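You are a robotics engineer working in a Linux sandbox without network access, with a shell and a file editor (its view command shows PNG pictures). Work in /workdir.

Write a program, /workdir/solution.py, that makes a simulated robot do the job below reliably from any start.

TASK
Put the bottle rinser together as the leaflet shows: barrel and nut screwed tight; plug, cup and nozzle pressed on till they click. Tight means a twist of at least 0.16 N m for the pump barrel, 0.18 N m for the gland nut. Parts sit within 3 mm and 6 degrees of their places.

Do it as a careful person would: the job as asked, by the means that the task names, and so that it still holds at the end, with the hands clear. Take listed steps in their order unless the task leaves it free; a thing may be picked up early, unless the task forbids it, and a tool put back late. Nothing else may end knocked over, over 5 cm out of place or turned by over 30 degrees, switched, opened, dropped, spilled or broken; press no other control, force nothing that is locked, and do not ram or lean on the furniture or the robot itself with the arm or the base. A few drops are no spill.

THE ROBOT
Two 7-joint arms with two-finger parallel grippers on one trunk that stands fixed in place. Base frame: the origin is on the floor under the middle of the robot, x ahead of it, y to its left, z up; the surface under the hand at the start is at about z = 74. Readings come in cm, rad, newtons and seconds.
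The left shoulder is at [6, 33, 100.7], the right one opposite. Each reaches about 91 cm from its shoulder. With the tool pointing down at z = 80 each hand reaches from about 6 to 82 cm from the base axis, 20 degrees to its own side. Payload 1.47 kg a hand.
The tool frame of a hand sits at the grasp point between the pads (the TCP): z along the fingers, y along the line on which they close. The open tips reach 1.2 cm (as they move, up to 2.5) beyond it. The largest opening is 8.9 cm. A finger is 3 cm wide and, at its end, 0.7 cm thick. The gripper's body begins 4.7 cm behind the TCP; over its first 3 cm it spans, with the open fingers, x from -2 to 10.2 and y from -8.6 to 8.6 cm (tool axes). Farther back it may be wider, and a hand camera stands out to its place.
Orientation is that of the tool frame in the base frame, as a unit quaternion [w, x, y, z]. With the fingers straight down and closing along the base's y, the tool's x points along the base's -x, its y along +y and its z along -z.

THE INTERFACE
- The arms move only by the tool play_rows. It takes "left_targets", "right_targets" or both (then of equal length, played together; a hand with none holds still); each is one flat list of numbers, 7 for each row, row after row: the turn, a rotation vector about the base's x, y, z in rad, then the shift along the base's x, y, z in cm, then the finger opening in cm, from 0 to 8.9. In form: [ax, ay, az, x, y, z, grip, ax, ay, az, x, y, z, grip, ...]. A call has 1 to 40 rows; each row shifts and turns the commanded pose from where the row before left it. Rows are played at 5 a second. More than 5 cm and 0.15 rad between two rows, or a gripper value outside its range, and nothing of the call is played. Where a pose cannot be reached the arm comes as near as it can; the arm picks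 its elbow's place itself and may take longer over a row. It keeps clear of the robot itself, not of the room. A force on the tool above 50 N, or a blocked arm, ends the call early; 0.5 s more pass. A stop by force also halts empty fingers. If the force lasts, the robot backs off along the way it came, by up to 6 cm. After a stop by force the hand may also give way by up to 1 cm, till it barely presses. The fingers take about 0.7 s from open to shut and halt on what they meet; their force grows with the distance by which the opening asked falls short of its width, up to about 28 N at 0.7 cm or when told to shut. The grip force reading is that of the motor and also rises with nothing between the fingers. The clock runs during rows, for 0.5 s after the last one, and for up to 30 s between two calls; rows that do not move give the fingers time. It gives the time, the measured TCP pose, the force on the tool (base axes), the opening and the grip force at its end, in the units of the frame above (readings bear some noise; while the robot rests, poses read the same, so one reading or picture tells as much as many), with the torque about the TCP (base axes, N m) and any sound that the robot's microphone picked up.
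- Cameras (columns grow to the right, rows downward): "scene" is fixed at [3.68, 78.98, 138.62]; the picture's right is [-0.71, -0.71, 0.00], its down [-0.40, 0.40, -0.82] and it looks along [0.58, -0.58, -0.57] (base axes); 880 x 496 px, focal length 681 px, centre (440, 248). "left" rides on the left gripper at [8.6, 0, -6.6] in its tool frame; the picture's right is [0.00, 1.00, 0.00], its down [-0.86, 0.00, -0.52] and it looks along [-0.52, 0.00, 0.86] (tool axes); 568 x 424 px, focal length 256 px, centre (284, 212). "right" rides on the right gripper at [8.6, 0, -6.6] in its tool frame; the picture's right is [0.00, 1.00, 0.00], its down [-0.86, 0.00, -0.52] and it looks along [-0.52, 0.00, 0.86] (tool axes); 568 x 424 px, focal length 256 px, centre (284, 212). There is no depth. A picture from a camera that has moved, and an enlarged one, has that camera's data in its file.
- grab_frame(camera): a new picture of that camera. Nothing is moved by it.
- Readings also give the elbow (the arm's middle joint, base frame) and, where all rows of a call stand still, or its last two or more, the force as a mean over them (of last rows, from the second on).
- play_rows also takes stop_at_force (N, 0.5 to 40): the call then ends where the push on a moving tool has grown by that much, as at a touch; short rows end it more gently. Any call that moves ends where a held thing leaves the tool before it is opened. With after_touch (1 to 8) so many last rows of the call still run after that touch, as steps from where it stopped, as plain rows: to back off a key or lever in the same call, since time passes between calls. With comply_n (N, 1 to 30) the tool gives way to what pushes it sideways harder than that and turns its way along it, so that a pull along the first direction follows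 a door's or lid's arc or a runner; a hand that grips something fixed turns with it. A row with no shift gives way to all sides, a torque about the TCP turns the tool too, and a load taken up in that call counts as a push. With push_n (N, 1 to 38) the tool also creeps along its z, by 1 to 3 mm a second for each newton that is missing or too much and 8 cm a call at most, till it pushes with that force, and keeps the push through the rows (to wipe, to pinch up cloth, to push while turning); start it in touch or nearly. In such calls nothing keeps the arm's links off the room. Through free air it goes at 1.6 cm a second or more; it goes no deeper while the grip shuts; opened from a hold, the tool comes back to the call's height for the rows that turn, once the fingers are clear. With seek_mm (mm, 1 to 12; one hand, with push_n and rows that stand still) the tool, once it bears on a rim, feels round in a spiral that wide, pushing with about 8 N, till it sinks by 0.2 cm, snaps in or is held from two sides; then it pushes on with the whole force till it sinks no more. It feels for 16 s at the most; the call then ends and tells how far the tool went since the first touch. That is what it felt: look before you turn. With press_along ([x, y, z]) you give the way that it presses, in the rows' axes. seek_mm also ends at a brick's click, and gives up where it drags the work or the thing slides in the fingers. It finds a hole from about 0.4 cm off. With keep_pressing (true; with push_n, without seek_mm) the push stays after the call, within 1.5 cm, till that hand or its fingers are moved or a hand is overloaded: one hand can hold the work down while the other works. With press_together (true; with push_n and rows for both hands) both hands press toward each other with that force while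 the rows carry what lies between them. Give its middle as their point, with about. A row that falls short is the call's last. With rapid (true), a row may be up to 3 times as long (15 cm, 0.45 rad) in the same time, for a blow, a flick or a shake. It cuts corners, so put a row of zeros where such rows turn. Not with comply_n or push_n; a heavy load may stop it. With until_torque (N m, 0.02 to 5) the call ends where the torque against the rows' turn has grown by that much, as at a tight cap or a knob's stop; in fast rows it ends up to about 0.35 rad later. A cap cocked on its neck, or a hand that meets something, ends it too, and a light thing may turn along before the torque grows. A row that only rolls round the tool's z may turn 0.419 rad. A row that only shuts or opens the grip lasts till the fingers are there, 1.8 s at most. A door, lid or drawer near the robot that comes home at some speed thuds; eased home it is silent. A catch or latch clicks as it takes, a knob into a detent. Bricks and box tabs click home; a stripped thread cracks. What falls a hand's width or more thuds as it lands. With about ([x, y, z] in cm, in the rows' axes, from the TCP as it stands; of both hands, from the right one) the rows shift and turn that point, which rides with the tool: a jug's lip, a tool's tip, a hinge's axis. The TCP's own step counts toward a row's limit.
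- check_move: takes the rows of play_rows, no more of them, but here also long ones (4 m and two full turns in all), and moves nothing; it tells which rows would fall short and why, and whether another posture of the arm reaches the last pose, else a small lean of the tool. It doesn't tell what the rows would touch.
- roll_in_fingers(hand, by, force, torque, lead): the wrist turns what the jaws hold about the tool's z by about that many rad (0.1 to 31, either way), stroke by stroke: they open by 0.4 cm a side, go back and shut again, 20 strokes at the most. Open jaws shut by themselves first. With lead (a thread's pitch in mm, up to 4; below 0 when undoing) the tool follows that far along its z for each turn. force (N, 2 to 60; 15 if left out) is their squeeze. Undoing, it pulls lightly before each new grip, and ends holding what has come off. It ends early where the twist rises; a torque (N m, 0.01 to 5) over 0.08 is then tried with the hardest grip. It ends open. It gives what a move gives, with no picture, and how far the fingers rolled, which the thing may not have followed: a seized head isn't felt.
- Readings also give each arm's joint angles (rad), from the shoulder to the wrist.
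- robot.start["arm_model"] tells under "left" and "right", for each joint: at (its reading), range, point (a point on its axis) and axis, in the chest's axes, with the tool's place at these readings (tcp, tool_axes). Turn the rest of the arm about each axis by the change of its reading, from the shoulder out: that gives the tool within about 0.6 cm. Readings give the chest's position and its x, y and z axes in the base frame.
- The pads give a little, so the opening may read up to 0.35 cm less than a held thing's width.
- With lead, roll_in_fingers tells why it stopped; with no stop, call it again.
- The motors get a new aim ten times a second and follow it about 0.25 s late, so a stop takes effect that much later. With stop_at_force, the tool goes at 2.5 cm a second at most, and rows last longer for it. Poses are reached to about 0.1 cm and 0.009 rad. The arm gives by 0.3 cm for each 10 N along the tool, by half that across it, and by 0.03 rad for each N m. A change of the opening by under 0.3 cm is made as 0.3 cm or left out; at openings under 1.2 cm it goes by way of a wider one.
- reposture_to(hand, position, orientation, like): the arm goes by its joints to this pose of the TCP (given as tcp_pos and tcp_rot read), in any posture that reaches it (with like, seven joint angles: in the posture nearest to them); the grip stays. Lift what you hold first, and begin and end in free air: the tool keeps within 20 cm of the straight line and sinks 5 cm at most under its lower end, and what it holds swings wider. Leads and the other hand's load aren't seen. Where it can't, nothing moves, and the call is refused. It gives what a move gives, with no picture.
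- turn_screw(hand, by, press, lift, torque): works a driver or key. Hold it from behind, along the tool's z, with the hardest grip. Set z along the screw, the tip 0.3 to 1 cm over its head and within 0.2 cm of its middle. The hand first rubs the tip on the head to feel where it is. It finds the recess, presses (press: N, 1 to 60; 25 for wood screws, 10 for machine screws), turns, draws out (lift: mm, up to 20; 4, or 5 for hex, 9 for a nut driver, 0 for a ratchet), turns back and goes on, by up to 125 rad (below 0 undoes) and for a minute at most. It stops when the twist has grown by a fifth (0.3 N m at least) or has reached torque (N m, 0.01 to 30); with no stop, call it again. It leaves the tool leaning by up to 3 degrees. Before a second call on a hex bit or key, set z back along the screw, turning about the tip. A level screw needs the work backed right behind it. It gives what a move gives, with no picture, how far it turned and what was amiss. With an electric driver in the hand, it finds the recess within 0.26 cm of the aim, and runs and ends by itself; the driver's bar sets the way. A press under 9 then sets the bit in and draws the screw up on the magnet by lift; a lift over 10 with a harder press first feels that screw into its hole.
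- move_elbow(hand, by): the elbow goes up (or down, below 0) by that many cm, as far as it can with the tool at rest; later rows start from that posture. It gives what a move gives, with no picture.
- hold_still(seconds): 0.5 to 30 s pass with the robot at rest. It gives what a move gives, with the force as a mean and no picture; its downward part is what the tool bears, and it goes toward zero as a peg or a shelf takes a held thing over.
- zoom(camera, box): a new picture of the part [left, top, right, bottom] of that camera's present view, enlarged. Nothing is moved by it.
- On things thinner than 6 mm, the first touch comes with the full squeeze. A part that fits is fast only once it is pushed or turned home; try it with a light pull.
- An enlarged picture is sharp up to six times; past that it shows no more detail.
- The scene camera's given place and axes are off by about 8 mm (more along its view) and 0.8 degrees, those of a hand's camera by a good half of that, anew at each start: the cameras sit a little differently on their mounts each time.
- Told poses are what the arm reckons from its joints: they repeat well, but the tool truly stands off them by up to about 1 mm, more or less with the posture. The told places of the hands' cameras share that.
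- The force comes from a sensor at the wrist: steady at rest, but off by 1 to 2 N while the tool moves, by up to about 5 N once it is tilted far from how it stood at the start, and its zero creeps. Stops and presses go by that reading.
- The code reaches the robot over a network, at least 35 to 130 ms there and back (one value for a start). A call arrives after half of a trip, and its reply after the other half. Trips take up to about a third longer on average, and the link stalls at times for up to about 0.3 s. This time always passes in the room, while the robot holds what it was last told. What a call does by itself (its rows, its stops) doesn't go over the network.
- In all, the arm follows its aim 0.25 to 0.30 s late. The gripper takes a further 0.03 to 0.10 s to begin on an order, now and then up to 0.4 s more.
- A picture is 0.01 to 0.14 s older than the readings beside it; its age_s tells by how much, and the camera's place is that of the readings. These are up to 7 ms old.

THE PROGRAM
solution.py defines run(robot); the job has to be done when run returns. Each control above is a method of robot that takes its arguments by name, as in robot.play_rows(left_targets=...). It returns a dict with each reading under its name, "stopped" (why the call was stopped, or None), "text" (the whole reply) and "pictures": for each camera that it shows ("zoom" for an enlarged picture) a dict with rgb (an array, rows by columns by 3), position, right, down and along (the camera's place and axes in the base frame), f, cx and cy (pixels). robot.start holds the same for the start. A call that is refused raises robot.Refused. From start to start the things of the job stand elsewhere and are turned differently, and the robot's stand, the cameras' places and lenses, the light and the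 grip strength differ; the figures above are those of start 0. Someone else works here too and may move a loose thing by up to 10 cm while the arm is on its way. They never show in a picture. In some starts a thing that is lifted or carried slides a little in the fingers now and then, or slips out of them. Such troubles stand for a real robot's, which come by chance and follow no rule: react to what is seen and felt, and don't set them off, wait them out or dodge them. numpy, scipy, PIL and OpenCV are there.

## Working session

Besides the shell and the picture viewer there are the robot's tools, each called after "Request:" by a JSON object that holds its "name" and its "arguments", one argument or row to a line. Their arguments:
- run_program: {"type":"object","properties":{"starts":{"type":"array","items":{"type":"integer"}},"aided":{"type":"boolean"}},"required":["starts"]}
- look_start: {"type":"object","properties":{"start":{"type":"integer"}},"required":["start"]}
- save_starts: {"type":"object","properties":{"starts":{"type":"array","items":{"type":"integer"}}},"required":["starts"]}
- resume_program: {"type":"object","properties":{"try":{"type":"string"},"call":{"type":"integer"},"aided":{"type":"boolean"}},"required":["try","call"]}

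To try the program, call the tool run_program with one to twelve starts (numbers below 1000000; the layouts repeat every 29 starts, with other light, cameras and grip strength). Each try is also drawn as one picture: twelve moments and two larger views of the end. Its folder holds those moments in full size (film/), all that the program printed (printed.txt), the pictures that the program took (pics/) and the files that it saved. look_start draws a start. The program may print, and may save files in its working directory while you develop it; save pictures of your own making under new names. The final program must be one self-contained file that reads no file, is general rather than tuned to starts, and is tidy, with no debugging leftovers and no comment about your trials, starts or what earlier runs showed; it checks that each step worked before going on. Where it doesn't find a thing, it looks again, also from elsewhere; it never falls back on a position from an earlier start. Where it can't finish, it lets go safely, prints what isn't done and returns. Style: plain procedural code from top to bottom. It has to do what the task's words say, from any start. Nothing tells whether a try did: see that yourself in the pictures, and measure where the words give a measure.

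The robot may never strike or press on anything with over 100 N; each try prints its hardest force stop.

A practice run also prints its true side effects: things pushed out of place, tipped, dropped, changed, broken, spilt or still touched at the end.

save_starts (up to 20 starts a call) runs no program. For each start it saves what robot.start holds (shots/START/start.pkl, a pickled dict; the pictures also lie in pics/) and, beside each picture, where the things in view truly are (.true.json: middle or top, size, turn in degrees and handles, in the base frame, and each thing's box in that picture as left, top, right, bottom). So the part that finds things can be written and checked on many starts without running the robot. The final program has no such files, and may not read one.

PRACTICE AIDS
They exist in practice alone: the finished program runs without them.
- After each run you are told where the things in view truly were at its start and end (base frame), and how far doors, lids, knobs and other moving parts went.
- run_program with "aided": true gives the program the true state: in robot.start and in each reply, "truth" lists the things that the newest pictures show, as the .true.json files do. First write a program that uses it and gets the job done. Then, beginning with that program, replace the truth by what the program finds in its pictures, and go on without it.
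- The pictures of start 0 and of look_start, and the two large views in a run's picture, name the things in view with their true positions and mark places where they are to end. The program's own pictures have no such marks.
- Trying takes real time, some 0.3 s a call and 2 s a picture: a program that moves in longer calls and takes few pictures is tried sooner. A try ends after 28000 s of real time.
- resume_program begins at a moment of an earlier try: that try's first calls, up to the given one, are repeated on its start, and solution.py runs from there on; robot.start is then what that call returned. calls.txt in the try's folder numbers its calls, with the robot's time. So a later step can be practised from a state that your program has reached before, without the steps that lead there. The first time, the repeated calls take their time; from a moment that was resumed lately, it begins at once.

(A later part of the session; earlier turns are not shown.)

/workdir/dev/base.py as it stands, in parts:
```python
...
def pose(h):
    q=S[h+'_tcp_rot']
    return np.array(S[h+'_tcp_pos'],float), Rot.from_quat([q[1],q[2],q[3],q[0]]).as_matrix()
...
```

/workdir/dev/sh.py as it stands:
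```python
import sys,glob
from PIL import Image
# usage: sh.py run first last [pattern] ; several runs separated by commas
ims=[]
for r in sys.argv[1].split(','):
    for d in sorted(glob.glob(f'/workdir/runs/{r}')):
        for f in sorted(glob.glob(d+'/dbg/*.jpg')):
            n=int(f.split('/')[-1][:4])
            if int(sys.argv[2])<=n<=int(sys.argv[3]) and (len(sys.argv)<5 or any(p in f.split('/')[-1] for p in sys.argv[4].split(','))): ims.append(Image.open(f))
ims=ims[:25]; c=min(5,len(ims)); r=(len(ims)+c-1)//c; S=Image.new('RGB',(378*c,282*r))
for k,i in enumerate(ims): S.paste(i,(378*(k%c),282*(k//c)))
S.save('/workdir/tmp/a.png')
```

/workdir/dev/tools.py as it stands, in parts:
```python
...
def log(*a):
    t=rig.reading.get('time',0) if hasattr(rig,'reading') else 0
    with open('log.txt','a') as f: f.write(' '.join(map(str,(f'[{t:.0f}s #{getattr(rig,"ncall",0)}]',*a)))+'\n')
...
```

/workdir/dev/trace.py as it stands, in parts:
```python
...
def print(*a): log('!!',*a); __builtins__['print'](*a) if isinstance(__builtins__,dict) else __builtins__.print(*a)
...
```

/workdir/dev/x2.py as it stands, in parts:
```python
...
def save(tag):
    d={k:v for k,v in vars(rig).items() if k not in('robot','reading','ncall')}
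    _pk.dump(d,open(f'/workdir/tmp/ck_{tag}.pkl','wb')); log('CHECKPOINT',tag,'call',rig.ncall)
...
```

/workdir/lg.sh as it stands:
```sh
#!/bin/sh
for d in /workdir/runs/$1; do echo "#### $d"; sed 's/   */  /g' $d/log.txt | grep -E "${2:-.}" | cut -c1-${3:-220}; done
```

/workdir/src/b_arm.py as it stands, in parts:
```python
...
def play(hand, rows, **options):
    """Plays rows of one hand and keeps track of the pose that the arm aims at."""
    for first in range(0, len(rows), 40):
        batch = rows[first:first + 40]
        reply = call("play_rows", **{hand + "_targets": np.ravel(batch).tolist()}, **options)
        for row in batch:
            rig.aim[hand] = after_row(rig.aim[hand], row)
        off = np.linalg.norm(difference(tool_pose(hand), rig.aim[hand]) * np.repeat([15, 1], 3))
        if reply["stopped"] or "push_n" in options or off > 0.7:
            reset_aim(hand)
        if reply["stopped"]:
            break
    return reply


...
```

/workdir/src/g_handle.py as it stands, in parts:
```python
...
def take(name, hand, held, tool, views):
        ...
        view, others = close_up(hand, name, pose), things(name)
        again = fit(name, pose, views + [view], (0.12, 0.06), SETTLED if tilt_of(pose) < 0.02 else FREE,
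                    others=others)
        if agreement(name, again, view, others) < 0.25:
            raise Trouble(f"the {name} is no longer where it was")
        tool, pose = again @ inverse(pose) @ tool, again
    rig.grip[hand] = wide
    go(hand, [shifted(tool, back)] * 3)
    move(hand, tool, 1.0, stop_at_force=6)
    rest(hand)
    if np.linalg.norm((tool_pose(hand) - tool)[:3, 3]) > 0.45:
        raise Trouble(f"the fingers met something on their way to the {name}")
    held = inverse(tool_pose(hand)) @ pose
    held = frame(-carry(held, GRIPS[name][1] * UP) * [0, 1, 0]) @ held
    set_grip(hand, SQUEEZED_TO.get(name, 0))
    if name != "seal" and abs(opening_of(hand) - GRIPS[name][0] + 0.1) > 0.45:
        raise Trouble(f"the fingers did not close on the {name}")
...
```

```bash
cd /workdir && free -g | head -2; ./lg.sh '034_start9' . 150; cat runs/034_start9/printed.txt | tail -5; ./lg.sh '034_start10' 'seal|parts' 170 | head -12;  ./lg.sh '034_start[1-8]' 'held seal|take seal|inspect seal|put on seal' 130
```

```text
               total        used        free      shared  buff/cache   available
Mem:               3           0           3           0           0           3
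#### /workdir/runs/034_start9
[0s #0] == get_ready cpu 0
[2s #1]  reposture_to left {} [27.96 42.03 99.98] 
[5s #2]  reposture_to right {} [27.98 -41.94 100.01] 
[78s #46]  calib right [-0.46 -0.09 0.22 -0.31 -0.16 -0.35] agree [0.61 0.60 0.59 0.57]
[78s #46]  bowl [65.20 21.91 74.00] t0.0 err[-0.00 0.01 -0.00] tt0
[111s #60]  calib left [-0.00 -0.01 0.01 -0.03 -0.14 0.39] agree [0.60 0.72 0.75 0.63]
[111s #60]  bowl [65.18 21.93 74.00] t0.0 err[-0.02 0.03 0.00] tt0
#### /workdir/runs/034_start10
[102s #58]  parts 14s bowl[62 7] strainer[45 36] grid[68 31] seal[53 27] bush[59 -17] nozzle[62 -22] cup[77 -29] plug[53 -19] nut[66 -32] spring[59 -9] plunger[74 -19] ba
[339s #222] == lay_in_seal seal cpu 55
[352s #229]  look seal [53.19 26.51 75.00] t0.0 err[-0.01 0.01 0.05] tt0 scores [0.87]
[352s #229]  take seal left pitch -0.00 lean 0 roll 0 clear 0.60 [0.00 0.00 2.46]
[390s #271]  parts 10s grid[68 32] spring[59 -9] cup[77 -29] bush[59 -17] nozzle[62 -22] nut[66 -32] plunger[74 -19] seal[53 26] barrel[77 -8] ball[60 -36] missing []
[411s #278]  look seal [53.17 26.45 75.00] t0.0 err[-0.03 -0.05 0.05] tt0 scores [0.84]
[411s #278]  take seal left pitch -0.00 lean 0 roll 0 clear 0.60 [0.00 0.00 2.46]
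[450s #320]  parts 11s grid[68 31] bush[59 -17] nozzle[62 -22] spring[59 -9] nut[66 -32] cup[77 -29] plunger[73 -19] barrel[77 -8] seal[53 26] ball[60 -35] missing []
[475s #327]  look seal [53.15 26.41 75.00] t0.0 err[0.05 0.01 0.05] tt0 scores [0.86]
[475s #327]  take seal left pitch -0.00 lean 0 roll 0 clear 0.60 [0.00 0.00 2.46]
[514s #369]  parts 10s grid[68 31] bush[59 -17] nozzle[62 -22] cup[77 -29] barrel[77 -8] spring[59 -9] nut[66 -32] plunger[74 -19] seal[53 26] ball[60 -35] missing []
#### /workdir/runs/034_start1
[510s #337]  take seal left pitch -0.00 lean 0 roll 0 clear 0.60 [0.00 0.00 2.46]
[522s #347]  held seal gap 2.82 0.0 moved [0.00 0.00 0.00] 0.0deg agree [0.12 0.07 0.16 0.13 0.09 0.07 0.12]
[575s #387]  take seal left pitch -0.00 lean 0 roll 0 clear 0.60 [0.00 0.00 2.46]
[587s #397]  held seal gap 2.85 1.3 moved [0.20 -0.00 0.01] -1.4deg agree [0.67]
[594s #402]  held seal gap 2.82 0.0 moved [0.00 0.00 0.00] 0.0deg agree [0.13 0.11 0.15 0.12 0.11 0.10 0.11]
[642s #442]  take seal left pitch -0.00 lean 0 roll 0 clear 0.60 [0.00 0.00 2.46]
[654s #452]  held seal gap 2.75 0.0 moved [0.00 0.00 0.00] 0.0deg agree [0.10 0.07 0.13 0.11 0.09 0.08 0.12]
[712s #493]  take seal left pitch -0.00 lean 0 roll 0 clear 0.60 [0.00 0.00 2.46]
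[724s #503]  held seal gap 2.75 0.1 moved [0.00 0.00 0.00] 0.0deg agree [0.11 0.09 0.16 0.11 0.09 0.08 0.13]
[780s #543]  take seal left pitch -0.00 lean 0 roll 0 clear 0.60 [0.00 0.00 2.46]
[792s #553]  held seal gap 2.82 0.1 moved [0.00 0.00 0.00] 0.0deg agree [0.12 0.10 0.15 0.13 0.11 0.13 0.13]
[847s #593]  take seal left pitch -0.00 lean 0 roll 0 clear 0.60 [0.00 0.00 2.46]
[859s #603]  held seal gap 2.85 1.2 moved [-0.01 -0.02 0.01] -0.6deg agree [0.74]
[865s #608]  held seal gap 2.85 1.5 moved [-0.01 -0.00 0.01] 0.1deg agree [0.73]
[877s #620]  put on seal [-0.01 -0.00 3.29] t0.0 F [0.1 -0.0 0.2]
[890s #631]  inspect seal [0.07 -0.04 1.42] t0.5 [0.79 0.83] true [0.1 0.0 1.3]
#### /workdir/runs/034_start2
[487s #294]  take seal left pitch -0.00 lean 0 roll 0 clear 0.60 [0.00 0.00 2.46]
[500s #305]  held seal gap 2.83 1.2 moved [0.12 -0.02 -0.03] -0.7deg agree [0.66]
[508s #310]  held seal gap 2.76 0.0 moved [0.00 0.00 0.00] 0.0deg agree [0.09 0.07 0.09 0.10 0.09 0.06 0.08]
[571s #350]  take seal left pitch -0.00 lean 0 roll -0 clear 0.60 [0.00 0.00 2.46]
[586s #361]  held seal gap 2.83 1.1 moved [0.06 -0.03 0.05] -0.6deg agree [0.70]
[593s #366]  held seal gap 2.83 1.8 moved [-0.01 0.00 0.00] -0.0deg agree [0.63]
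[602s #374]  put on seal [-0.01 -0.03 3.31] t0.2 F [0.0 0.2 -0.3]
[615s #385]  inspect seal [-0.03 -0.04 2.72] t30.1 [0.72 0.73] true [-0.1 -0.1 2.7]
[638s #402]  inspect seal [0.06 0.09 1.39] t0.5 [0.73 0.56] true [0.1 0.1 1.3]
#### /workdir/runs/034_start3
#### /workdir/runs/034_start4
[372s #235]  take seal left pitch -0.00 lean 0 roll 0 clear 0.60 [0.00 0.00 2.46]
[383s #245]  held seal gap 2.84 1.7 moved [0.01 0.01 0.03] -0.3deg agree [0.65]
[389s #250]  held seal gap 2.84 0.8 moved [-0.01 0.01 -0.00] 0.2deg agree [0.55]
[394s #256]  put on seal [0.01 -0.02 3.38] t0.2 F [0.4 -0.2 -0.0]
[406s #267]  inspect seal [0.02 0.02 2.69] t29.2 [0.63 0.68] true [0.1 0.1 2.7]
[427s #284]  inspect seal [-0.04 -0.01 2.71] t33.0 [0.39 0.35] true [0.1 0.1 2.5]
[453s #303]  inspect seal [-0.05 -0.05 2.57] t32.4 [0.33 0.32] true [0.0 0.0 2.3]
[476s #318]  inspect seal [-0.04 -0.06 2.56] t31.9 [0.37 0.31] true [0.0 0.0 2.3]
#### /workdir/runs/034_start5
[370s #236]  take seal left pitch -0.00 lean 0 roll -0 clear 0.60 [0.00 0.00 2.46]
[382s #247]  held seal gap 2.8 1.1 moved [0.12 -0.00 -0.02] -0.4deg agree [0.54]
[389s #252]  held seal gap 2.76 0.1 moved [0.00 0.00 0.00] 0.0deg agree [0.07 0.06 0.06 0.08 0.07 0.06 0.09]
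[439s #292]  take seal left pitch -0.00 lean 0 roll 0 clear 0.60 [0.00 0.00 2.46]
[452s #303]  held seal gap 2.83 1.7 moved [-0.02 0.00 0.04] -0.4deg agree [0.65]
[459s #308]  held seal gap 2.83 1.6 moved [-0.00 0.01 0.01] 0.1deg agree [0.59]
[471s #320]  put on seal [0.01 -0.04 3.33] t0.2 F [-0.1 0.2 0.3]
[481s #331]  inspect seal [-0.00 -0.02 2.65] t28.2 [0.75 0.81] true [0.0 -0.1 2.7]
[502s #348]  inspect seal [0.04 0.09 1.45] t0.4 [0.71 0.74] true [0.1 0.1 1.3]
#### /workdir/runs/034_start6
[367s #235]  take seal left pitch -0.00 lean 21 roll 0 clear 0.60 [0.00 0.00 2.46]
[380s #245]  held seal gap 2.85 1.3 moved [0.10 -0.02 0.10] -0.1deg agree [0.68]
[386s #250]  held seal gap 2.85 1.5 moved [-0.03 0.00 0.02] 0.3deg agree [0.63]
[402s #266]  put on seal [0.00 -0.04 3.32] t0.3 F [0.0 0.0 -0.1]
[412s #277]  inspect seal [-0.06 -0.00 2.72] t35.4 [0.35 0.40] true [-0.2 0.1 2.7]
[438s #294]  inspect seal [0.10 -0.02 1.42] t0.2 [0.60 0.70] true [0.1 0.0 1.3]
#### /workdir/runs/034_start7
[363s #239]  take seal left pitch -0.00 lean 25 roll 0 clear 0.35 [0.00 0.00 2.46]
[377s #249]  held seal gap 2.88 1.6 moved [0.01 0.02 0.00] 0.4deg agree [0.64]
[383s #254]  held seal gap 2.83 1.2 moved [0.15 -0.01 0.09] -0.5deg agree [0.53]
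[390s #262]  held seal gap 2.79 0.1 moved [0.00 0.00 0.00] 0.0deg agree [0.07 0.11 0.09 0.09 0.09 0.08 0.10]
#### /workdir/runs/034_start8
[363s #231]  take seal left pitch -0.00 lean 23 roll 0 clear 0.60 [0.00 0.00 2.46]
[377s #242]  held seal gap 2.84 1.8 moved [0.03 0.04 0.14] -0.2deg agree [0.72]
[384s #247]  held seal gap 2.75 0.0 moved [0.00 0.00 0.00] 0.0deg agree [0.10 0.10 0.10 0.10 0.12 0.10 0.14]
[435s #287]  take seal left pitch -0.00 lean 0 roll 0 clear 0.60 [0.00 0.00 2.46]
[446s #297]  held seal gap 2.84 1.1 moved [0.02 0.03 0.03] -0.3deg agree [0.73]
[452s #302]  held seal gap 2.84 1.6 moved [0.03 0.01 -0.03] -0.1deg agree [0.58]
[460s #310]  put on seal [-0.00 -0.01 3.36] t0.2 F [-0.1 -0.2 0.0]
[473s #321]  inspect seal [-0.04 0.01 2.70] t29.1 [0.75 0.56] true [-0.1 0.0 2.7]
[494s #338]  inspect seal [0.02 0.04 1.37] t0.5 [0.45 0.69] true [0.0 0.1 1.3]
```

```bash
cd /workdir && python3 dev/sh.py '034_start1,034_start2,034_start7,034_start4,034_start8' 0 420 'held_seal,check_seal'
```

```text
(no output)
```

View /workdir/tmp/a.png

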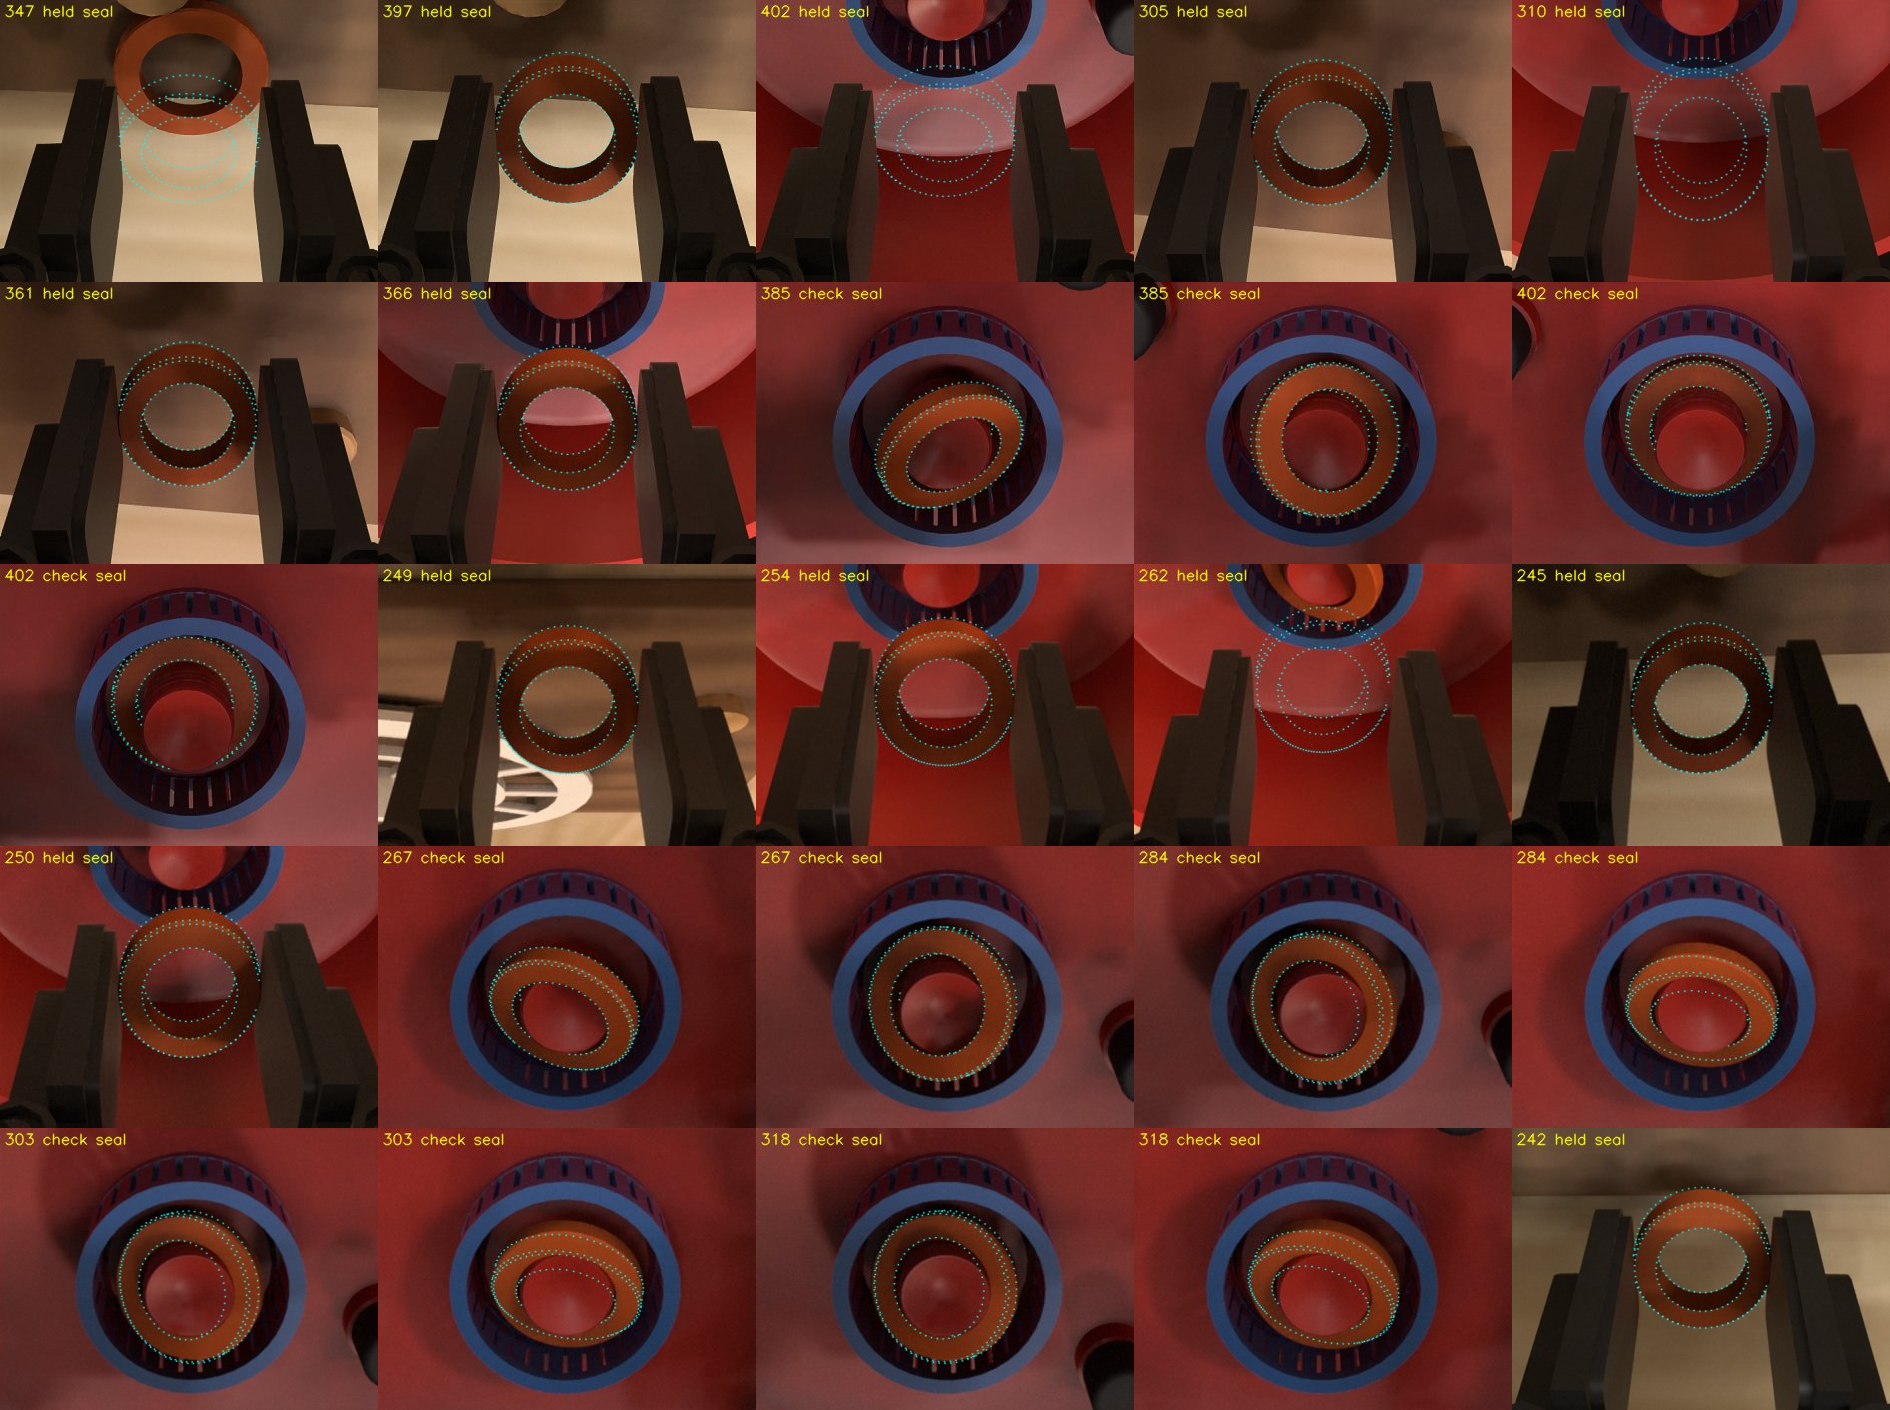

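```bash
cd /workdir && show(){ ./lg.sh $1 . 185 | awk -v a=$2 -v b=$3 '{n=$2; gsub(/[^0-9]/,"",n); if(n+0>=a&&n+0<=b)print}' | sed 's/; the commanded pose.*//; s/stopped in row//; s/play_rows//; s/stop_at_force/saf/' ; echo; }; show 034_start1 60 125; show 034_start1 1185 1260; show 034_start2 175 230; show 034_start3 195 262; show 034_start5 348 600
```

```text
[123s #65]  look bowl [68.45 14.33 74.00] t0.0 err[0.05 0.03 -0.00] tt0 scores [0.86]
[123s #65]  take bowl left pitch -0.00 lean 0 roll -0 clear 0.60 [0.00 0.00 4.10]
[142s #73]   left {} [68.54 14.34 80.72]  4 (left hand): the held thing left the tool
[142s #73] !! the left hand was stopped:  4 (left hand): the held thing left the tool
[172s #107]  parts 14s bowl[69 14] cup[73 -20] grid[64 51] bush[60 -19] barrel[72 -3] plug[59 -9] nozzle[58 -2] spring[58 -14] strainer[46 46] seal[51 36] plunger[73 -9] nut[62 -25] bal
[198s #114]  look bowl [68.47 14.40 74.00] t0.0 err[-0.03 0.00 -0.00] tt0 scores [0.81 0.09]
[198s #114]  take bowl left pitch -0.00 lean 0 roll 0 clear 0.60 [0.00 0.00 4.10]
[211s #122]   left {} [68.51 14.37 80.70]  4 (left hand): the held thing left the tool
[211s #122] !! the left hand was stopped:  4 (left hand): the held thing left the tool

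[1704s #1193]  inspect grid [0.02 -0.02 5.39] t0.2 [0.90 0.90] true [0.0 0.0 5.5]
[1704s #1193] == press_on cup cpu 165
[1720s #1200]  look cup [72.78 -20.11 74.93] t0.2 err[-0.02 0.09 -0.06] tt0 scores [0.83]
[1720s #1200]  take cup right pitch -0.00 lean 0 roll -0 clear 0.60 [0.00 0.00 4.80]
[1730s #1208]   right {} [72.81 -20.15 82.20]  4 (right hand): the held thing left the tool
[1730s #1208] !! the right hand was stopped:  4 (right hand): the held thing left the tool
[1763s #1242]  parts 3s nozzle[58 -2] cup[73 -20] missing []
[1775s #1248]  look cup [72.72 -19.90 75.00] t0.0 err[0.02 0.10 0.01] tt0 scores [0.87]
[1775s #1248]  take cup right pitch -0.00 lean 0 roll -0 clear 0.60 [0.00 0.00 4.80]
[1787s #1258]  held cup gap 5.15 4.0 moved [0.11 0.02 -0.11] -0.8deg agree [0.56]
[1787s #1258] !! the right hand can't reach the seat of the cup

[301s #176]  look plug [47.96 -16.28 74.92] t92.9 err[-0.06 -0.05 -0.04] tt90 scores [0.67 0.14 0.09]
[301s #176]  take plug right pitch -0.62 lean 57 roll 0 clear 0.60 [0.22 0.00 3.50]
[312s #179]  reposture_to right {} [45.06 -17.23 99.96] 
[316s #182] !! the plug is no longer where it was
[330s #190]  look plug [47.92 -16.27 74.85] t91.5 err[-0.10 -0.04 -0.08] tt90 scores [0.66 0.02]
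[330s #190]  take plug right pitch -0.62 lean 56 roll 0 clear 0.60 [0.22 0.00 3.50]
[338s #194] !! the plug is no longer where it was
[351s #202]  look plug [47.92 -16.22 74.86] t92.1 err[-0.10 0.01 -0.08] tt90 scores [0.65 0.14 0.09]
[351s #202]  take plug right pitch -0.62 lean 57 roll 0 clear 0.60 [0.22 0.00 3.50]
[369s #213]  held plug gap 1.76 27.7 moved [-0.02 -0.02 -0.01] 0.5deg agree [0.50]
[379s #218]  held plug gap 1.76 27.7 moved [0.01 -0.00 0.01] 0.2deg agree [0.52]
[382s #220]   right {'saf': 2.5} [40.57 -21.78 77.10]  5 (right hand): touch
[387s #224]  put down plug [40.12 -20.04 74.07] t0.1 low 74.07

[325s #197]  held plug gap 1.81 26.8 moved [-0.00 0.00 -0.01] 11.1deg agree [0.46 0.13 0.28 0.52 0.10 0.15 0.11]
[332s #202]  held plug gap 1.81 27.3 moved [0.01 0.00 -0.01] -0.2deg agree [0.54]
[332s #204]  hover plug bowl moved [0.02 0.04] 0.82 guide [0.01 -0.01] 0.80
[340s #209]   left {'saf': 3} [37.33 9.31 78.88]  4 (left hand): touch
[342s #210]  put on plug [0.02 0.01 1.51] t0.1 F [-0.3 0.4 0.4]
[358s #223]  press False -0.29
[370s #235]  inspect plug None [0.15 0.16] true [2.3 5.8 1.2]
[370s #235] !! the plug did not click in
[380s #243]  look plug [36.79 8.51 75.70] t90.0 err[-0.27 -0.11 -0.70] tt58 scores [0.31 0.15 0.09]
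[380s #243] !! the fingers can't get at the plug
[400s #257]  look plug [36.87 8.52 75.70] t90.0 err[-0.38 -0.09 -0.70] tt58 scores [0.31 0.17 0.12]
[400s #257] !! the fingers can't get at the plug

[502s #348]  inspect seal [0.04 0.09 1.45] t0.4 [0.71 0.74] true [0.1 0.1 1.3]
[502s #348] == screw_on barrel cpu 72
[511s #354]  look barrel [52.13 6.08 75.71] t90.0 err[-0.00 0.03 0.01] tt90 scores [0.71 0.04 0.03]
[511s #354]  take barrel left pitch 0.96 lean 35 roll 0 clear 0.60 [-3.07 0.00 3.69]
[517s #357] !! the barrel is no longer where it was
[536s #371]  look barrel [63.55 14.35 75.71] t90.0 err[0.02 -0.02 0.01] tt90 scores [0.65 0.09 0.03]
[536s #371]  take barrel left pitch -0.80 lean 44 roll 0 clear 0.60 [2.69 0.00 4.15]
[540s #372]  posture left [1.6 1.0 -1.1 2.0 0.2 0.5 1.3] planned [0.6 0.5 -0.1 1.9 -1.1 0.8 2.1] off [0.00 -0.00 0.00 -0.02 0.15 0.00]
[550s #381]  held barrel gap 3.36 27.8 moved [-0.12 0.01 0.05] 0.1deg agree [0.75]
[558s #386]  held barrel gap 3.36 27.6 moved [-0.01 0.00 0.01] 0.1deg agree [0.77]
[561s #388]   left {'saf': 2.5} [41.03 19.82 78.84]  5 (left hand): touch
[565s #392]  put down barrel [39.85 20.12 74.02] t0.2 low 74.01
[575s #399]  look barrel [39.87 20.11 74.00] t0.0 err[-0.03 0.01 0.05] tt0 scores [0.68 0.08 0.07]
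[575s #399]  take barrel left pitch -0.00 lean 0 roll -0 clear 0.60 [0.00 0.00 5.64]
[588s #409]  held barrel gap 3.33 27.8 moved [-0.06 0.00 0.04] -0.2deg agree [0.67]
[593s #414]  held barrel gap 3.29 28.0 moved [0.10 0.02 1.08] -2.2deg agree [0.32 0.31 0.20 0.26 0.22 0.31 0.38]
[593s #416]  hover barrel bowl moved [0.00 -0.01] 0.62 guide [0.00 -0.01] 0.48
[614s #434]  align 8 0.033
[615s #435]   left {'saf': 3} [34.95 0.76 84.16]  3 (left hand): touch
[619s #440]  held barrel gap 3.29 27.7 moved [-0.06 -0.02 0.43] -0.2deg agree [0.34 0.69]
[619s #442] !! the bowl is not in sight
[625s #447]  held barrel gap 3.29 27.5 moved [0.00 0.00 -0.01] 0.1deg agree [0.67]
[626s #448]   left {} [40.53 19.91 83.44] stops so far: 1, the hardest at 50 N |  2 (left hand): the force on the tool passed its limit at 50 N (the readings are 
[627s #449]   left {} [40.58 19.82 83.42] stops so far: 1, the hardest at 50 N
[629s #450]   left {} [40.54 19.89 97.03] stops so far: 1, the hardest at 50 N
[630s #451]   left {} [40.56 19.88 96.99] stops so far: 1, the hardest at 50 N
[633s #452]   left {} [61.04 43.94 100.97] stops so far: 1, the hardest at 50 N
[637s #458]   left {} [61.08 22.14 100.95] stops so far: 1, the hardest at 50 N
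[641s #464]   left {} [61.03 0.01 100.99] stops so far: 1, the hardest at 50 N
[646s #470]   left {} [28.07 41.98 99.82] stops so far: 1, the hardest at 50 N
[651s #471]   right {} [60.97 -2.10 101.21] stops so far: 1, the hardest at 50 N
[654s #477]   right {} [60.95 -24.06 101.08] stops so far: 1, the hardest at 50 N
[655s #482]  parts 9s grid[69 43] nut[64 -17] cup[69 1] bush[61 -9] plunger[74 -9] nozzle[64 -24] spring[59 -2] barrel[35 27]!9.7 ball[44 -55]!42.3 missing []
[669s #483]   right {} [27.91 -42.03 100.04] stops so far: 1, the hardest at 50 N
[674s #484]   left {} [37.46 30.64 92.75] stops so far: 1, the hardest at 50 N
[679s #487]   left {} [31.57 29.69 92.69] stops so far: 1, the hardest at 50 N
[686s #490]   left {} [42.41 9.08 91.74] stops so far: 1, the hardest at 50 N
[690s #493]   left {} [37.70 5.52 91.69] stops so far: 1, the hardest at 50 N
[691s #495]  look barrel None scores [0.12 0.09 0.08]
[694s #496]   left {} [36.42 17.20 93.71] stops so far: 1, the hardest at 50 N
[698s #499]   left {} [40.39 21.71 93.73] stops so far: 1, the hardest at 50 N
[702s #502]   left {} [43.49 22.20 95.99] stops so far: 1, the hardest at 50 N
[706s #505]   left {} [42.35 16.43 95.95] stops so far: 1, the hardest at 50 N
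[707s #507]  look barrel None scores [0.27 0.24 0.14]
[711s #508]   left {} [27.96 42.05 99.98] stops so far: 1, the hardest at 50 N
[714s #509]   right {} [41.58 -48.12 89.89] stops so far: 1, the hardest at 50 N
[718s #512]   right {} [42.24 -53.31 89.92] stops so far: 1, the hardest at 50 N
[721s #515]   right {} [33.78 -55.19 90.31] stops so far: 1, the hardest at 50 N
[726s #518]   right {} [35.89 -50.32 90.36] stops so far: 1, the hardest at 50 N
[727s #520]  look barrel None scores [0.24 0.19 0.16]
[732s #521]   right {} [27.92 -42.06 99.99] stops so far: 1, the hardest at 50 N
[734s #522]   left {} [57.03 44.02 100.01] stops so far: 1, the hardest at 50 N
[738s #528]   left {} [56.98 22.01 99.90] stops so far: 1, the hardest at 50 N
[741s #534]   left {} [57.00 -0.00 99.89] stops so far: 1, the hardest at 50 N
[748s #540]   left {} [28.12 41.89 99.96] stops so far: 1, the hardest at 50 N
[752s #541]   right {} [56.99 -2.07 99.94] stops so far: 1, the hardest at 50 N
[756s #547]   right {} [57.01 -24.15 100.00] stops so far: 1, the hardest at 50 N
[756s #552]  parts 8s grid[69 43] cup[69 1] bush[61 -9] nut[64 -17] plunger[74 -9] nozzle[64 -24] spring[59 -2] barrel[38 21]!2.5 ball[44 -55]!42.3 missing []
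[768s #553]   right {} [27.91 -42.18 99.98] stops so far: 1, the hardest at 50 N
[772s #554]   left {} [37.86 16.82 95.59] stops so far: 1, the hardest at 50 N
[776s #557]   left {} [42.34 20.58 95.52] stops so far: 1, the hardest at 50 N
[780s #560]   left {} [44.30 21.09 96.01] stops so far: 1, the hardest at 50 N
[784s #563]   left {} [41.51 15.92 96.03] stops so far: 1, the hardest at 50 N
[785s #565]  look barrel [40.26 19.95 76.81] t0.0 err[-0.03 0.05 -0.04] tt0 scores [0.50 0.15 0.15]
[785s #565]  take barrel left pitch -0.00 lean 0 roll 0 clear 0.60 [0.00 0.00 5.64]
[789s #566]   left {} [40.30 19.91 88.69] stops so far: 1, the hardest at 50 N
[791s #569]   left {} [40.31 19.89 88.72] stops so far: 1, the hardest at 50 N
[794s #570]   left {'saf': 6} [40.33 19.95 82.46] stops so far: 1, the hardest at 50 N
[797s #572]   left {} [40.33 19.93 82.49] stops so far: 1, the hardest at 50 N
[798s #573]   left {} [40.30 19.98 84.91] stops so far: 1, the hardest at 50 N
[799s #575]  held barrel gap 3.39 28.0 moved [-0.05 0.01 0.06] -0.1deg agree [0.65]
[800s #576]   left {} [40.31 19.93 87.24] stops so far: 1, the hardest at 50 N
[801s #577]   left {} [40.42 19.91 87.95] stops so far: 1, the hardest at 50 N
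[802s #579]  held barrel gap 3.39 28.2 moved [-0.01 -0.00 0.01] -0.0deg agree [0.63]
[802s #581] !! the bowl is not in sight
[803s #582]   left {} [40.50 19.91 88.83] stops so far: 1, the hardest at 50 N
[805s #583]   left {} [34.12 1.92 88.76] stops so far: 1, the hardest at 50 N
[806s #584]   left {} [34.17 1.98 82.46] stops so far: 1, the hardest at 50 N
[807s #586]  held barrel gap 3.39 27.8 moved [-0.02 -0.00 -0.04] -0.1deg agree [0.66]
[808s #587]   left {} [34.38 1.71 81.55] stops so far: 1, the hardest at 50 N
[809s #588]   left {'saf': 2.5} [34.28 1.78 81.56] stops so far: 1, the hardest at 50 N |  2 (left hand): touch
[812s #590]   left {} [34.31 1.76 81.57] stops so far: 1, the hardest at 50 N
[813s #591]   left {} [34.31 1.76 81.57] stops so far: 1, the hardest at 50 N
[814s #592]   left {} [34.31 1.72 84.60] stops so far: 1, the hardest at 50 N
[814s #592]  put down barrel [34.19 1.86 75.87] t0.1 low 75.86
[816s #593]   left {} [34.26 1.82 96.99] stops so far: 1, the hardest at 50 N
[817s #594]   left {} [34.26 1.79 96.98] stops so far: 1, the hardest at 50 N
[819s #595]   left {} [34.90 -2.32 95.05] stops so far: 1, the hardest at 50 N
[823s #598]   left {} [38.31 2.58 95.08] stops so far: 1, the hardest at 50 N
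[824s #600]  look barrel [34.02 2.06 76.83] t0.1 err[0.02 -0.05 -0.02] tt0 scores [0.49 0.09 0.09]
[824s #600]  take barrel left pitch -0.00 lean 0 roll 0 clear 0.60 [0.00 0.00 5.64]
```

```bash
cd /workdir && cat > sl.sh <<'E'
#!/bin/sh
# sl.sh run first last [width]
sed 's/   */ /g' /workdir/runs/$1/log.txt | awk -v a=$2 -v b=$3 '{n=$2; gsub(/[^0-9]/,"",n); if(n+0>=a&&n+0<=b)print}' | grep -v 'stops so far: [0-9]*, the hardest at [0-9]* N$' | sed 's/^\[[0-9]*s /[/; s/; the commanded pose.*//; s/stopped in row//; s/play_rows//; s/stop_at_force/saf/; s/(left hand): //; s/(right hand): //' | cut -c1-${4:-170}; echo
E
chmod +x sl.sh; sed -i "s/ex=\[l for l in r\['text'\].split('\\\\n') if l.startswith(('heard','stops so','stopped'))/ex=[l for l in r['text'].split('\\\\n') if l.startswith(('heard','stopped'))/" dev/trace.py; grep -c "stops so" dev/trace.py; ./sl.sh 034_start8 865 1010; ./sl.sh 034_start11 748 940; ./sl.sh 034_start12 796 1001
```

```text
0
[#866] look cup [66.54 -14.17 75.00] t0.0 err[0.04 0.03 0.01] tt0 scores [0.88]
[#866] take cup right pitch -0.00 lean 0 roll -0 clear 0.60 [0.00 0.00 4.80]
[#876] held cup gap 5.11 3.2 moved [0.06 0.00 -0.06] -0.6deg agree [0.50 0.23 0.22 0.17 0.26 0.25 0.19]
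[#880] held cup gap 5.11 3.2 moved [0.11 0.01 -0.09] -0.7deg agree [0.55]
[#882] hover cup bowl moved [-0.02 0.02] 0.47 guide [0.00 0.02] 0.75
[#893]  right {'saf': 3} [35.58 -7.64 96.00]  3 touch
[#898] held cup gap 5.08 3.5 moved [0.07 -0.00 -0.08] -3.6deg agree [0.56]
[#900] hover cup bowl moved [0.00 -0.01] 0.43 guide [0.01 0.02] 0.76
[#907]  right {'saf': 3} [35.66 -7.55 95.94]  2 touch
[#912] held cup gap 5.08 4.3 moved [-0.20 0.00 -0.05] 0.1deg agree [0.36 0.12 0.21 0.24 0.22 0.19 0.21]
[#914] hover cup bowl moved [-0.00 0.01] 0.49 guide [0.02 0.03] 0.76
[#925]  right {'saf': 3} [35.95 -7.30 95.68]  3 touch
[#930] held cup gap 5.08 3.6 moved [-0.03 0.00 -0.01] 1.2deg agree [0.36 0.14 0.08 0.27 0.24 0.20 0.23]
[#932] hover cup bowl moved [-0.02 0.00] 0.44 guide [0.03 0.03] 0.76
[#941]  right {'saf': 3} [35.67 -7.50 95.62]  3 touch
[#946] held cup gap 5.08 4.0 moved [-0.09 -0.00 -0.06] 1.9deg agree [0.47 0.13 0.08 0.23 0.24 0.19 0.23]
[#948] hover cup bowl moved [-0.01 -0.02] 0.42 guide [0.02 0.03] 0.77
[#953]  right {'saf': 3} [35.86 -7.57 95.59]  3 touch
[#958] held cup gap 5.08 3.6 moved [-0.14 0.02 -0.10] -0.2deg agree [0.34 0.16 0.20 0.28 0.26 0.12 0.22]
[#960] hover cup bowl moved [-0.00 0.03] 0.52 guide [0.03 0.02] 0.74
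[#969]  right {'saf': 3} [35.67 -7.31 95.29]  3 touch
[#970] !! the cup won't go in
[#974] posture right [0.7 -1.2 -0.7 2.6 -0.6 1.7 -1.4] planned [-0.4 -0.9 -0.0 2.6 0.0 1.4 -2.1] off [-0.00 -0.00 0.00 0.07 0.07 0.09]
[#975] posture left [2.0 -1.1 -1.4 1.5 -1.1 1.8 -1.1] planned [-0.2 0.3 0.0 1.5 -0.0 1.3 -1.8] off [-0.00 -0.00 -0.01 -0.04 0.02 -0.06]
[#981] posture left [2.4 -1.0 -1.4 1.5 -1.1 1.7 -0.8] planned [0.2 0.3 -0.0 1.5 -0.0 1.3 -1.4] off [-0.00 -0.00 0.00 -0.09 -0.13 -0.14]
[#987]  left {} [60.91 0.50 100.93] left hand out of reach, approached as far as the arm can: row 12 (row 12: joint 1 at its end (1 is at the shoulder); short by 0.5 cm a
[#988]  left {} [61.00 0.44 100.96] left hand out of reach, approached as far as the arm can: row 1 (row 1: joint 1 at its end (1 is at the shoulder); short by 0.5 cm and
[#988] posture left [3.1 -1.1 -1.6 1.0 -1.2 1.8 -0.6] planned [0.5 0.6 0.0 1.0 -0.0 1.5 -1.0] off [0.01 -0.03 -0.01 0.00 0.44 -0.04]
[#994] posture left [1.2 -1.6 -0.7 2.5 -0.8 2.1 -1.0] planned [-0.4 -0.9 0.0 2.6 -0.0 1.4 -2.1] off [0.00 -0.01 0.00 -0.05 0.25 0.02]
[#1006] !! the bowl is not in sight
[#1010] posture left [1.9 -1.2 -1.2 1.7 -1.2 1.9 -1.1] planned [-0.2 0.2 0.0 1.8 -0.0 1.2 -1.8] off [0.01 -0.01 -0.00 0.05 0.12 0.03]

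[#749] posture right [0.2 -1.0 -0.4 2.6 -0.3 1.4 -1.8] planned [-0.4 -0.9 -0.0 2.6 -0.0 1.4 -2.1] off [0.01 0.01 -0.00 -0.06 -0.15 -0.62]
[#750] posture left [0.0 1.0 -0.6 0.8 0.5 1.5 -1.8] planned [-0.2 1.0 0.0 0.8 0.0 1.4 -1.6] off [-0.00 0.00 -0.01 0.06 0.13 -0.51]
[#753] posture left [0.3 0.9 -0.9 1.3 0.8 1.1 -0.5] planned [-0.3 0.7 0.0 1.3 0.0 0.9 -0.1] off [-0.00 -0.00 -0.00 -0.12 0.19 -0.46]
[#755] look grid [72.83 53.05 75.00] t0.0 err[-0.07 0.15 -0.01] tt0 scores [0.96 0.09 0.08]
[#755] take grid left pitch -0.65 lean 37 roll 0 clear 0.60 [1.96 0.00 3.24]
[#757] posture left [0.2 0.9 -0.8 1.6 1.5 1.0 1.4] planned [-0.4 0.7 0.1 1.6 0.9 0.6 1.6] off [0.00 0.00 -0.00 -0.15 0.23 -0.36]
[#766] held grid gap 5.48 28.1 moved [-0.06 0.00 0.02] 0.3deg agree [0.54]
[#768]  left {} [65.10 42.06 95.86] heard: thud |  10 the held thing left the tool
[#768] !! the left hand was stopped:  10 the held thing left the tool
[#791] posture right [0.5 -0.0 0.2 1.9 0.0 1.3 -0.9] planned [0.7 -0.0 -0.0 1.8 -0.0 1.3 -0.9] off [0.01 0.01 -0.00 -0.15 -0.03 -0.59]
[#797] posture right [0.3 -0.4 -0.0 2.2 -0.0 1.3 -1.3] planned [0.2 -0.4 -0.0 2.2 -0.0 1.3 -1.3] off [0.00 0.01 0.00 -0.16 -0.11 -0.43]
[#802] parts 4s nozzle[68 -20] grid[67 43] cup[88 17]!21.9 missing []
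[#809] look grid [66.97 42.84 75.00] t0.0 err[-0.03 0.14 -0.01] tt0 scores [0.96 0.18 0.12]
[#809] take grid left pitch -0.65 lean 37 roll -0 clear 0.60 [1.96 0.00 3.24]
[#819] held grid gap 5.39 27.8 moved [-0.08 0.02 -0.03] -0.2deg agree [0.69]
[#823] held grid gap 5.39 28.0 moved [0.00 -0.01 -0.00] -0.0deg agree [0.78]
[#825] hover grid bowl moved [0.00 0.02] 0.78 guide [-0.00 0.04] 0.73
[#839] align 6 0.030
[#840]  left {'saf': 3} [37.86 -0.36 83.33]  12 touch
[#841] put on grid [0.03 -0.00 5.57] t0.1 F [-0.3 0.1 1.1]
[#853] inspect grid [0.01 -0.02 5.40] t0.2 [0.88 0.88] true [0.0 0.0 5.5]
[#853] == press_on cup cpu 82
[#861] posture left [0.6 1.2 -0.9 0.7 1.1 1.1 2.5] planned [0.3 1.1 0.0 0.8 0.2 0.9 2.7] off [0.00 -0.00 0.00 -0.02 0.04 0.00]
[#864]  left {} [81.96 7.23 89.02] left hand out of reach, approached as far as the arm can: row 15 (row 15: the arm is stretched; short by 0.2 cm and 0.14 rad)
[#865]  left {} [81.69 7.15 89.05] left hand out of reach, approached as far as the arm can: row 4 (row 4: the arm is stretched; short by 0.2 cm and 0.087 rad)
[#866]  left {} [81.51 7.20 91.29] left hand out of reach, approached as far as the arm can: row 2 (row 2: the arm is stretched; short by 2.2 cm and 0.0 rad)
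[#867] !! it found no way there; nothing moved
[#868]  left {} [81.37 7.27 92.12] left hand out of reach, approached as far as the arm can: row 1 (row 1: the arm is stretched; short by 1.0 cm and 0.0 rad)
[#869]  left {} [81.25 7.36 93.75] left hand out of reach, approached as far as the arm can: row 2 (row 2: the arm is stretched; short by 1.7 cm and 0.0 rad)
[#876] !! no hand can look at the cup
[#892] look cup None scores [0.21 0.15]
[#923] !! the bowl is not in sight
[#933] look cup [86.81 16.79 75.78] t0.0 err[6.41 19.79 0.79] tt0 scores [0.33 0.14 0.14]
[#933] take cup left pitch 0.62 lean 36 roll 0 clear 0.60 [-1.77 0.00 3.78]
[#937] !! the cup is no longer where it was

[#800] posture left [0.1 1.0 -0.8 0.8 0.7 1.5 -0.3] planned [-0.2 0.9 0.0 0.9 0.0 1.4 -0.1] off [-0.00 0.00 -0.00 -0.01 -0.01 0.11]
[#802] look grid [67.93 48.91 75.00] t0.0 err[-0.07 0.01 -0.01] tt0 scores [0.97 0.09 0.09]
[#802] take grid left pitch -0.65 lean 37 roll 0 clear 0.60 [1.96 0.00 3.24]
[#812] held grid gap 5.37 27.8 moved [0.05 0.01 0.00] -0.5deg agree [0.68]
[#816] held grid gap 5.37 28.1 moved [0.01 -0.01 0.05] 0.5deg agree [0.75]
[#818] !! the bowl is not in sight
[#822] held grid gap 5.37 27.6 moved [-0.00 0.00 -0.01] 0.0deg agree [0.72]
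[#824]  left {'saf': 2.5} [34.39 29.98 77.90]  5 touch
[#828] put down grid [33.98 29.98 73.98] t0.0 low 73.97
[#836] look grid [33.93 29.99 74.00] t0.0 err[-0.07 -0.01 -0.01] tt0 scores [0.97 0.10 0.09]
[#836] take grid left pitch -0.65 lean 37 roll 0 clear 0.60 [1.96 0.00 3.24]
[#846] held grid gap 5.43 27.8 moved [0.05 0.01 -0.02] 0.2deg agree [0.75]
[#850] held grid gap 5.43 28.0 moved [0.01 0.00 0.01] -0.0deg agree [0.72]
[#852] !! the bowl is not in sight
[#856] held grid gap 5.43 27.3 moved [-0.01 0.00 -0.00] 0.0deg agree [0.71]
[#858]  left {'saf': 2.5} [34.36 30.03 77.82]  6 touch
[#862] put down grid [34.04 30.01 73.98] t0.0 low 73.97
[#870] look grid [33.98 30.02 74.00] t0.0 err[-0.02 0.02 -0.01] tt0 scores [0.95 0.07 0.06]
[#870] take grid left pitch -0.65 lean 37 roll -0 clear 0.60 [1.96 0.00 3.24]
[#880] held grid gap 5.32 27.5 moved [-0.00 0.01 0.00] -0.3deg agree [0.66]
[#881]  left {} [34.28 29.87 89.17]  4 the held thing left the tool
[#881] !! the left hand was stopped:  4 the held thing left the tool
[#903] posture left [0.7 -1.2 -0.7 2.6 -0.6 1.7 -1.3] planned [-0.4 -0.9 0.0 2.6 -0.0 1.4 -2.1] off [0.00 0.00 -0.00 0.08 -0.15 0.03]
[#915] parts 4s nozzle[51 -17] cup[78 -18] grid[34 30] missing []
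[#922] look grid [34.28 30.25 74.00] t0.0 err[-0.02 0.05 -0.01] tt0 scores [0.97 0.16 0.13]
[#922] take grid left pitch -0.65 lean 37 roll 0 clear 0.60 [1.96 0.00 3.24]
[#932] held grid gap 5.37 27.4 moved [0.01 0.02 0.01] -0.7deg agree [0.65]
[#936] held grid gap 5.37 27.9 moved [-0.02 0.00 0.02] 0.1deg agree [0.65]
[#938] !! the bowl is not in sight
[#942] held grid gap 5.32 26.1 moved [0.46 0.00 0.44] -0.4deg agree [0.26 0.70]
[#944]  left {'saf': 2.5} [37.53 29.98 78.51]  5 touch
[#948] put down grid [37.12 29.93 74.04] t0.2 low 74.02
[#956] look grid [37.11 30.00 74.00] t0.0 err[-0.09 -0.00 -0.01] tt0 scores [0.96 0.12 0.07]
[#956] take grid left pitch -0.65 lean 37 roll 0 clear 0.60 [1.96 0.00 3.24]
[#966] held grid gap 5.4 27.5 moved [0.02 -0.01 0.00] -0.4deg agree [0.72]
[#970] held grid gap 5.4 27.5 moved [-0.03 -0.01 0.03] 0.0deg agree [0.68]
[#972] !! the bowl is not in sight
[#976] held grid gap 5.4 27.8 moved [-0.01 -0.00 0.02] -0.0deg agree [0.65]
[#978]  left {'saf': 2.5} [37.47 29.90 77.79]  6 touch
[#982] put down grid [37.03 30.01 74.01] t0.2 low 73.99
[#990] look grid [37.06 29.99 74.00] t0.0 err[-0.04 -0.01 -0.01] tt0 scores [0.96 0.04 0.04]
[#990] take grid left pitch -0.65 lean 37 roll 0 clear 0.60 [1.96 0.00 3.24]
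[#1000] held grid gap 5.48 27.1 moved [0.05 0.01 -0.01] 0.1deg agree [0.77]
[#1001]  left {} [37.33 30.18 90.26]  5 the held thing left the tool
[#1001] !! the left hand was stopped:  5 the held thing left the tool
```

```bash
cd /workdir && python3 dev/sh.py '034_start8' 866 960 'held_cup' && mv tmp/a.png tmp/b.png && python3 - <<'E'
from PIL import Image
import glob
def pic(run,n):
    fs=[f for f in sorted(glob.glob(f'/workdir/runs/{run}/pics/*zoom.png'))]
    return fs
for run in ('034_start12','034_start5','034_start2'): print(run,len(pic(run,0)),pic(run,0)[:3])
ims=[Image.open(f) for f in sorted(glob.glob('/workdir/runs/034_start8/dbg/*held_cup*'))[:5]]
def bycall(run,c):
    calls=[l.split() for l in open(f'/workdir/runs/{run}/calls.txt')]
    k=sum(1 for l in calls[:c] if 'zoom' in l[3]); return Image.open(pic(run,0)[k-1]).resize((378,282))
ims+=[bycall('034_start12',c) for c in (817,818)]+[bycall('034_start5',c) for c in (414,440,441)]+[bycall('034_start2',c) for c in (182,194)]+[Image.open(f) for f in sorted(glob.glob('/workdir/runs/034_start3/dbg/*plug*'))[2:5]]
S=Image.new('RGB',(378*5,282*3))
for k,i in enumerate(ims): S.paste(i,(378*(k%5),282*(k//5)))
S.save('/workdir/tmp/a.png')
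E
```

```text
034_start12 236 ['/workdir/runs/034_start12/pics/006_zoom.png', '/workdir/runs/034_start12/pics/007_zoom.png', '/workdir/runs/034_start12/pics/008_zoom.png']
034_start5 238 ['/workdir/runs/034_start5/pics/006_zoom.png', '/workdir/runs/034_start5/pics/007_zoom.png', '/workdir/runs/034_start5/pics/008_zoom.png']
034_start2 244 ['/workdir/runs/034_start2/pics/006_zoom.png', '/workdir/runs/034_start2/pics/007_zoom.png', '/workdir/runs/034_start2/pics/008_zoom.png']
```

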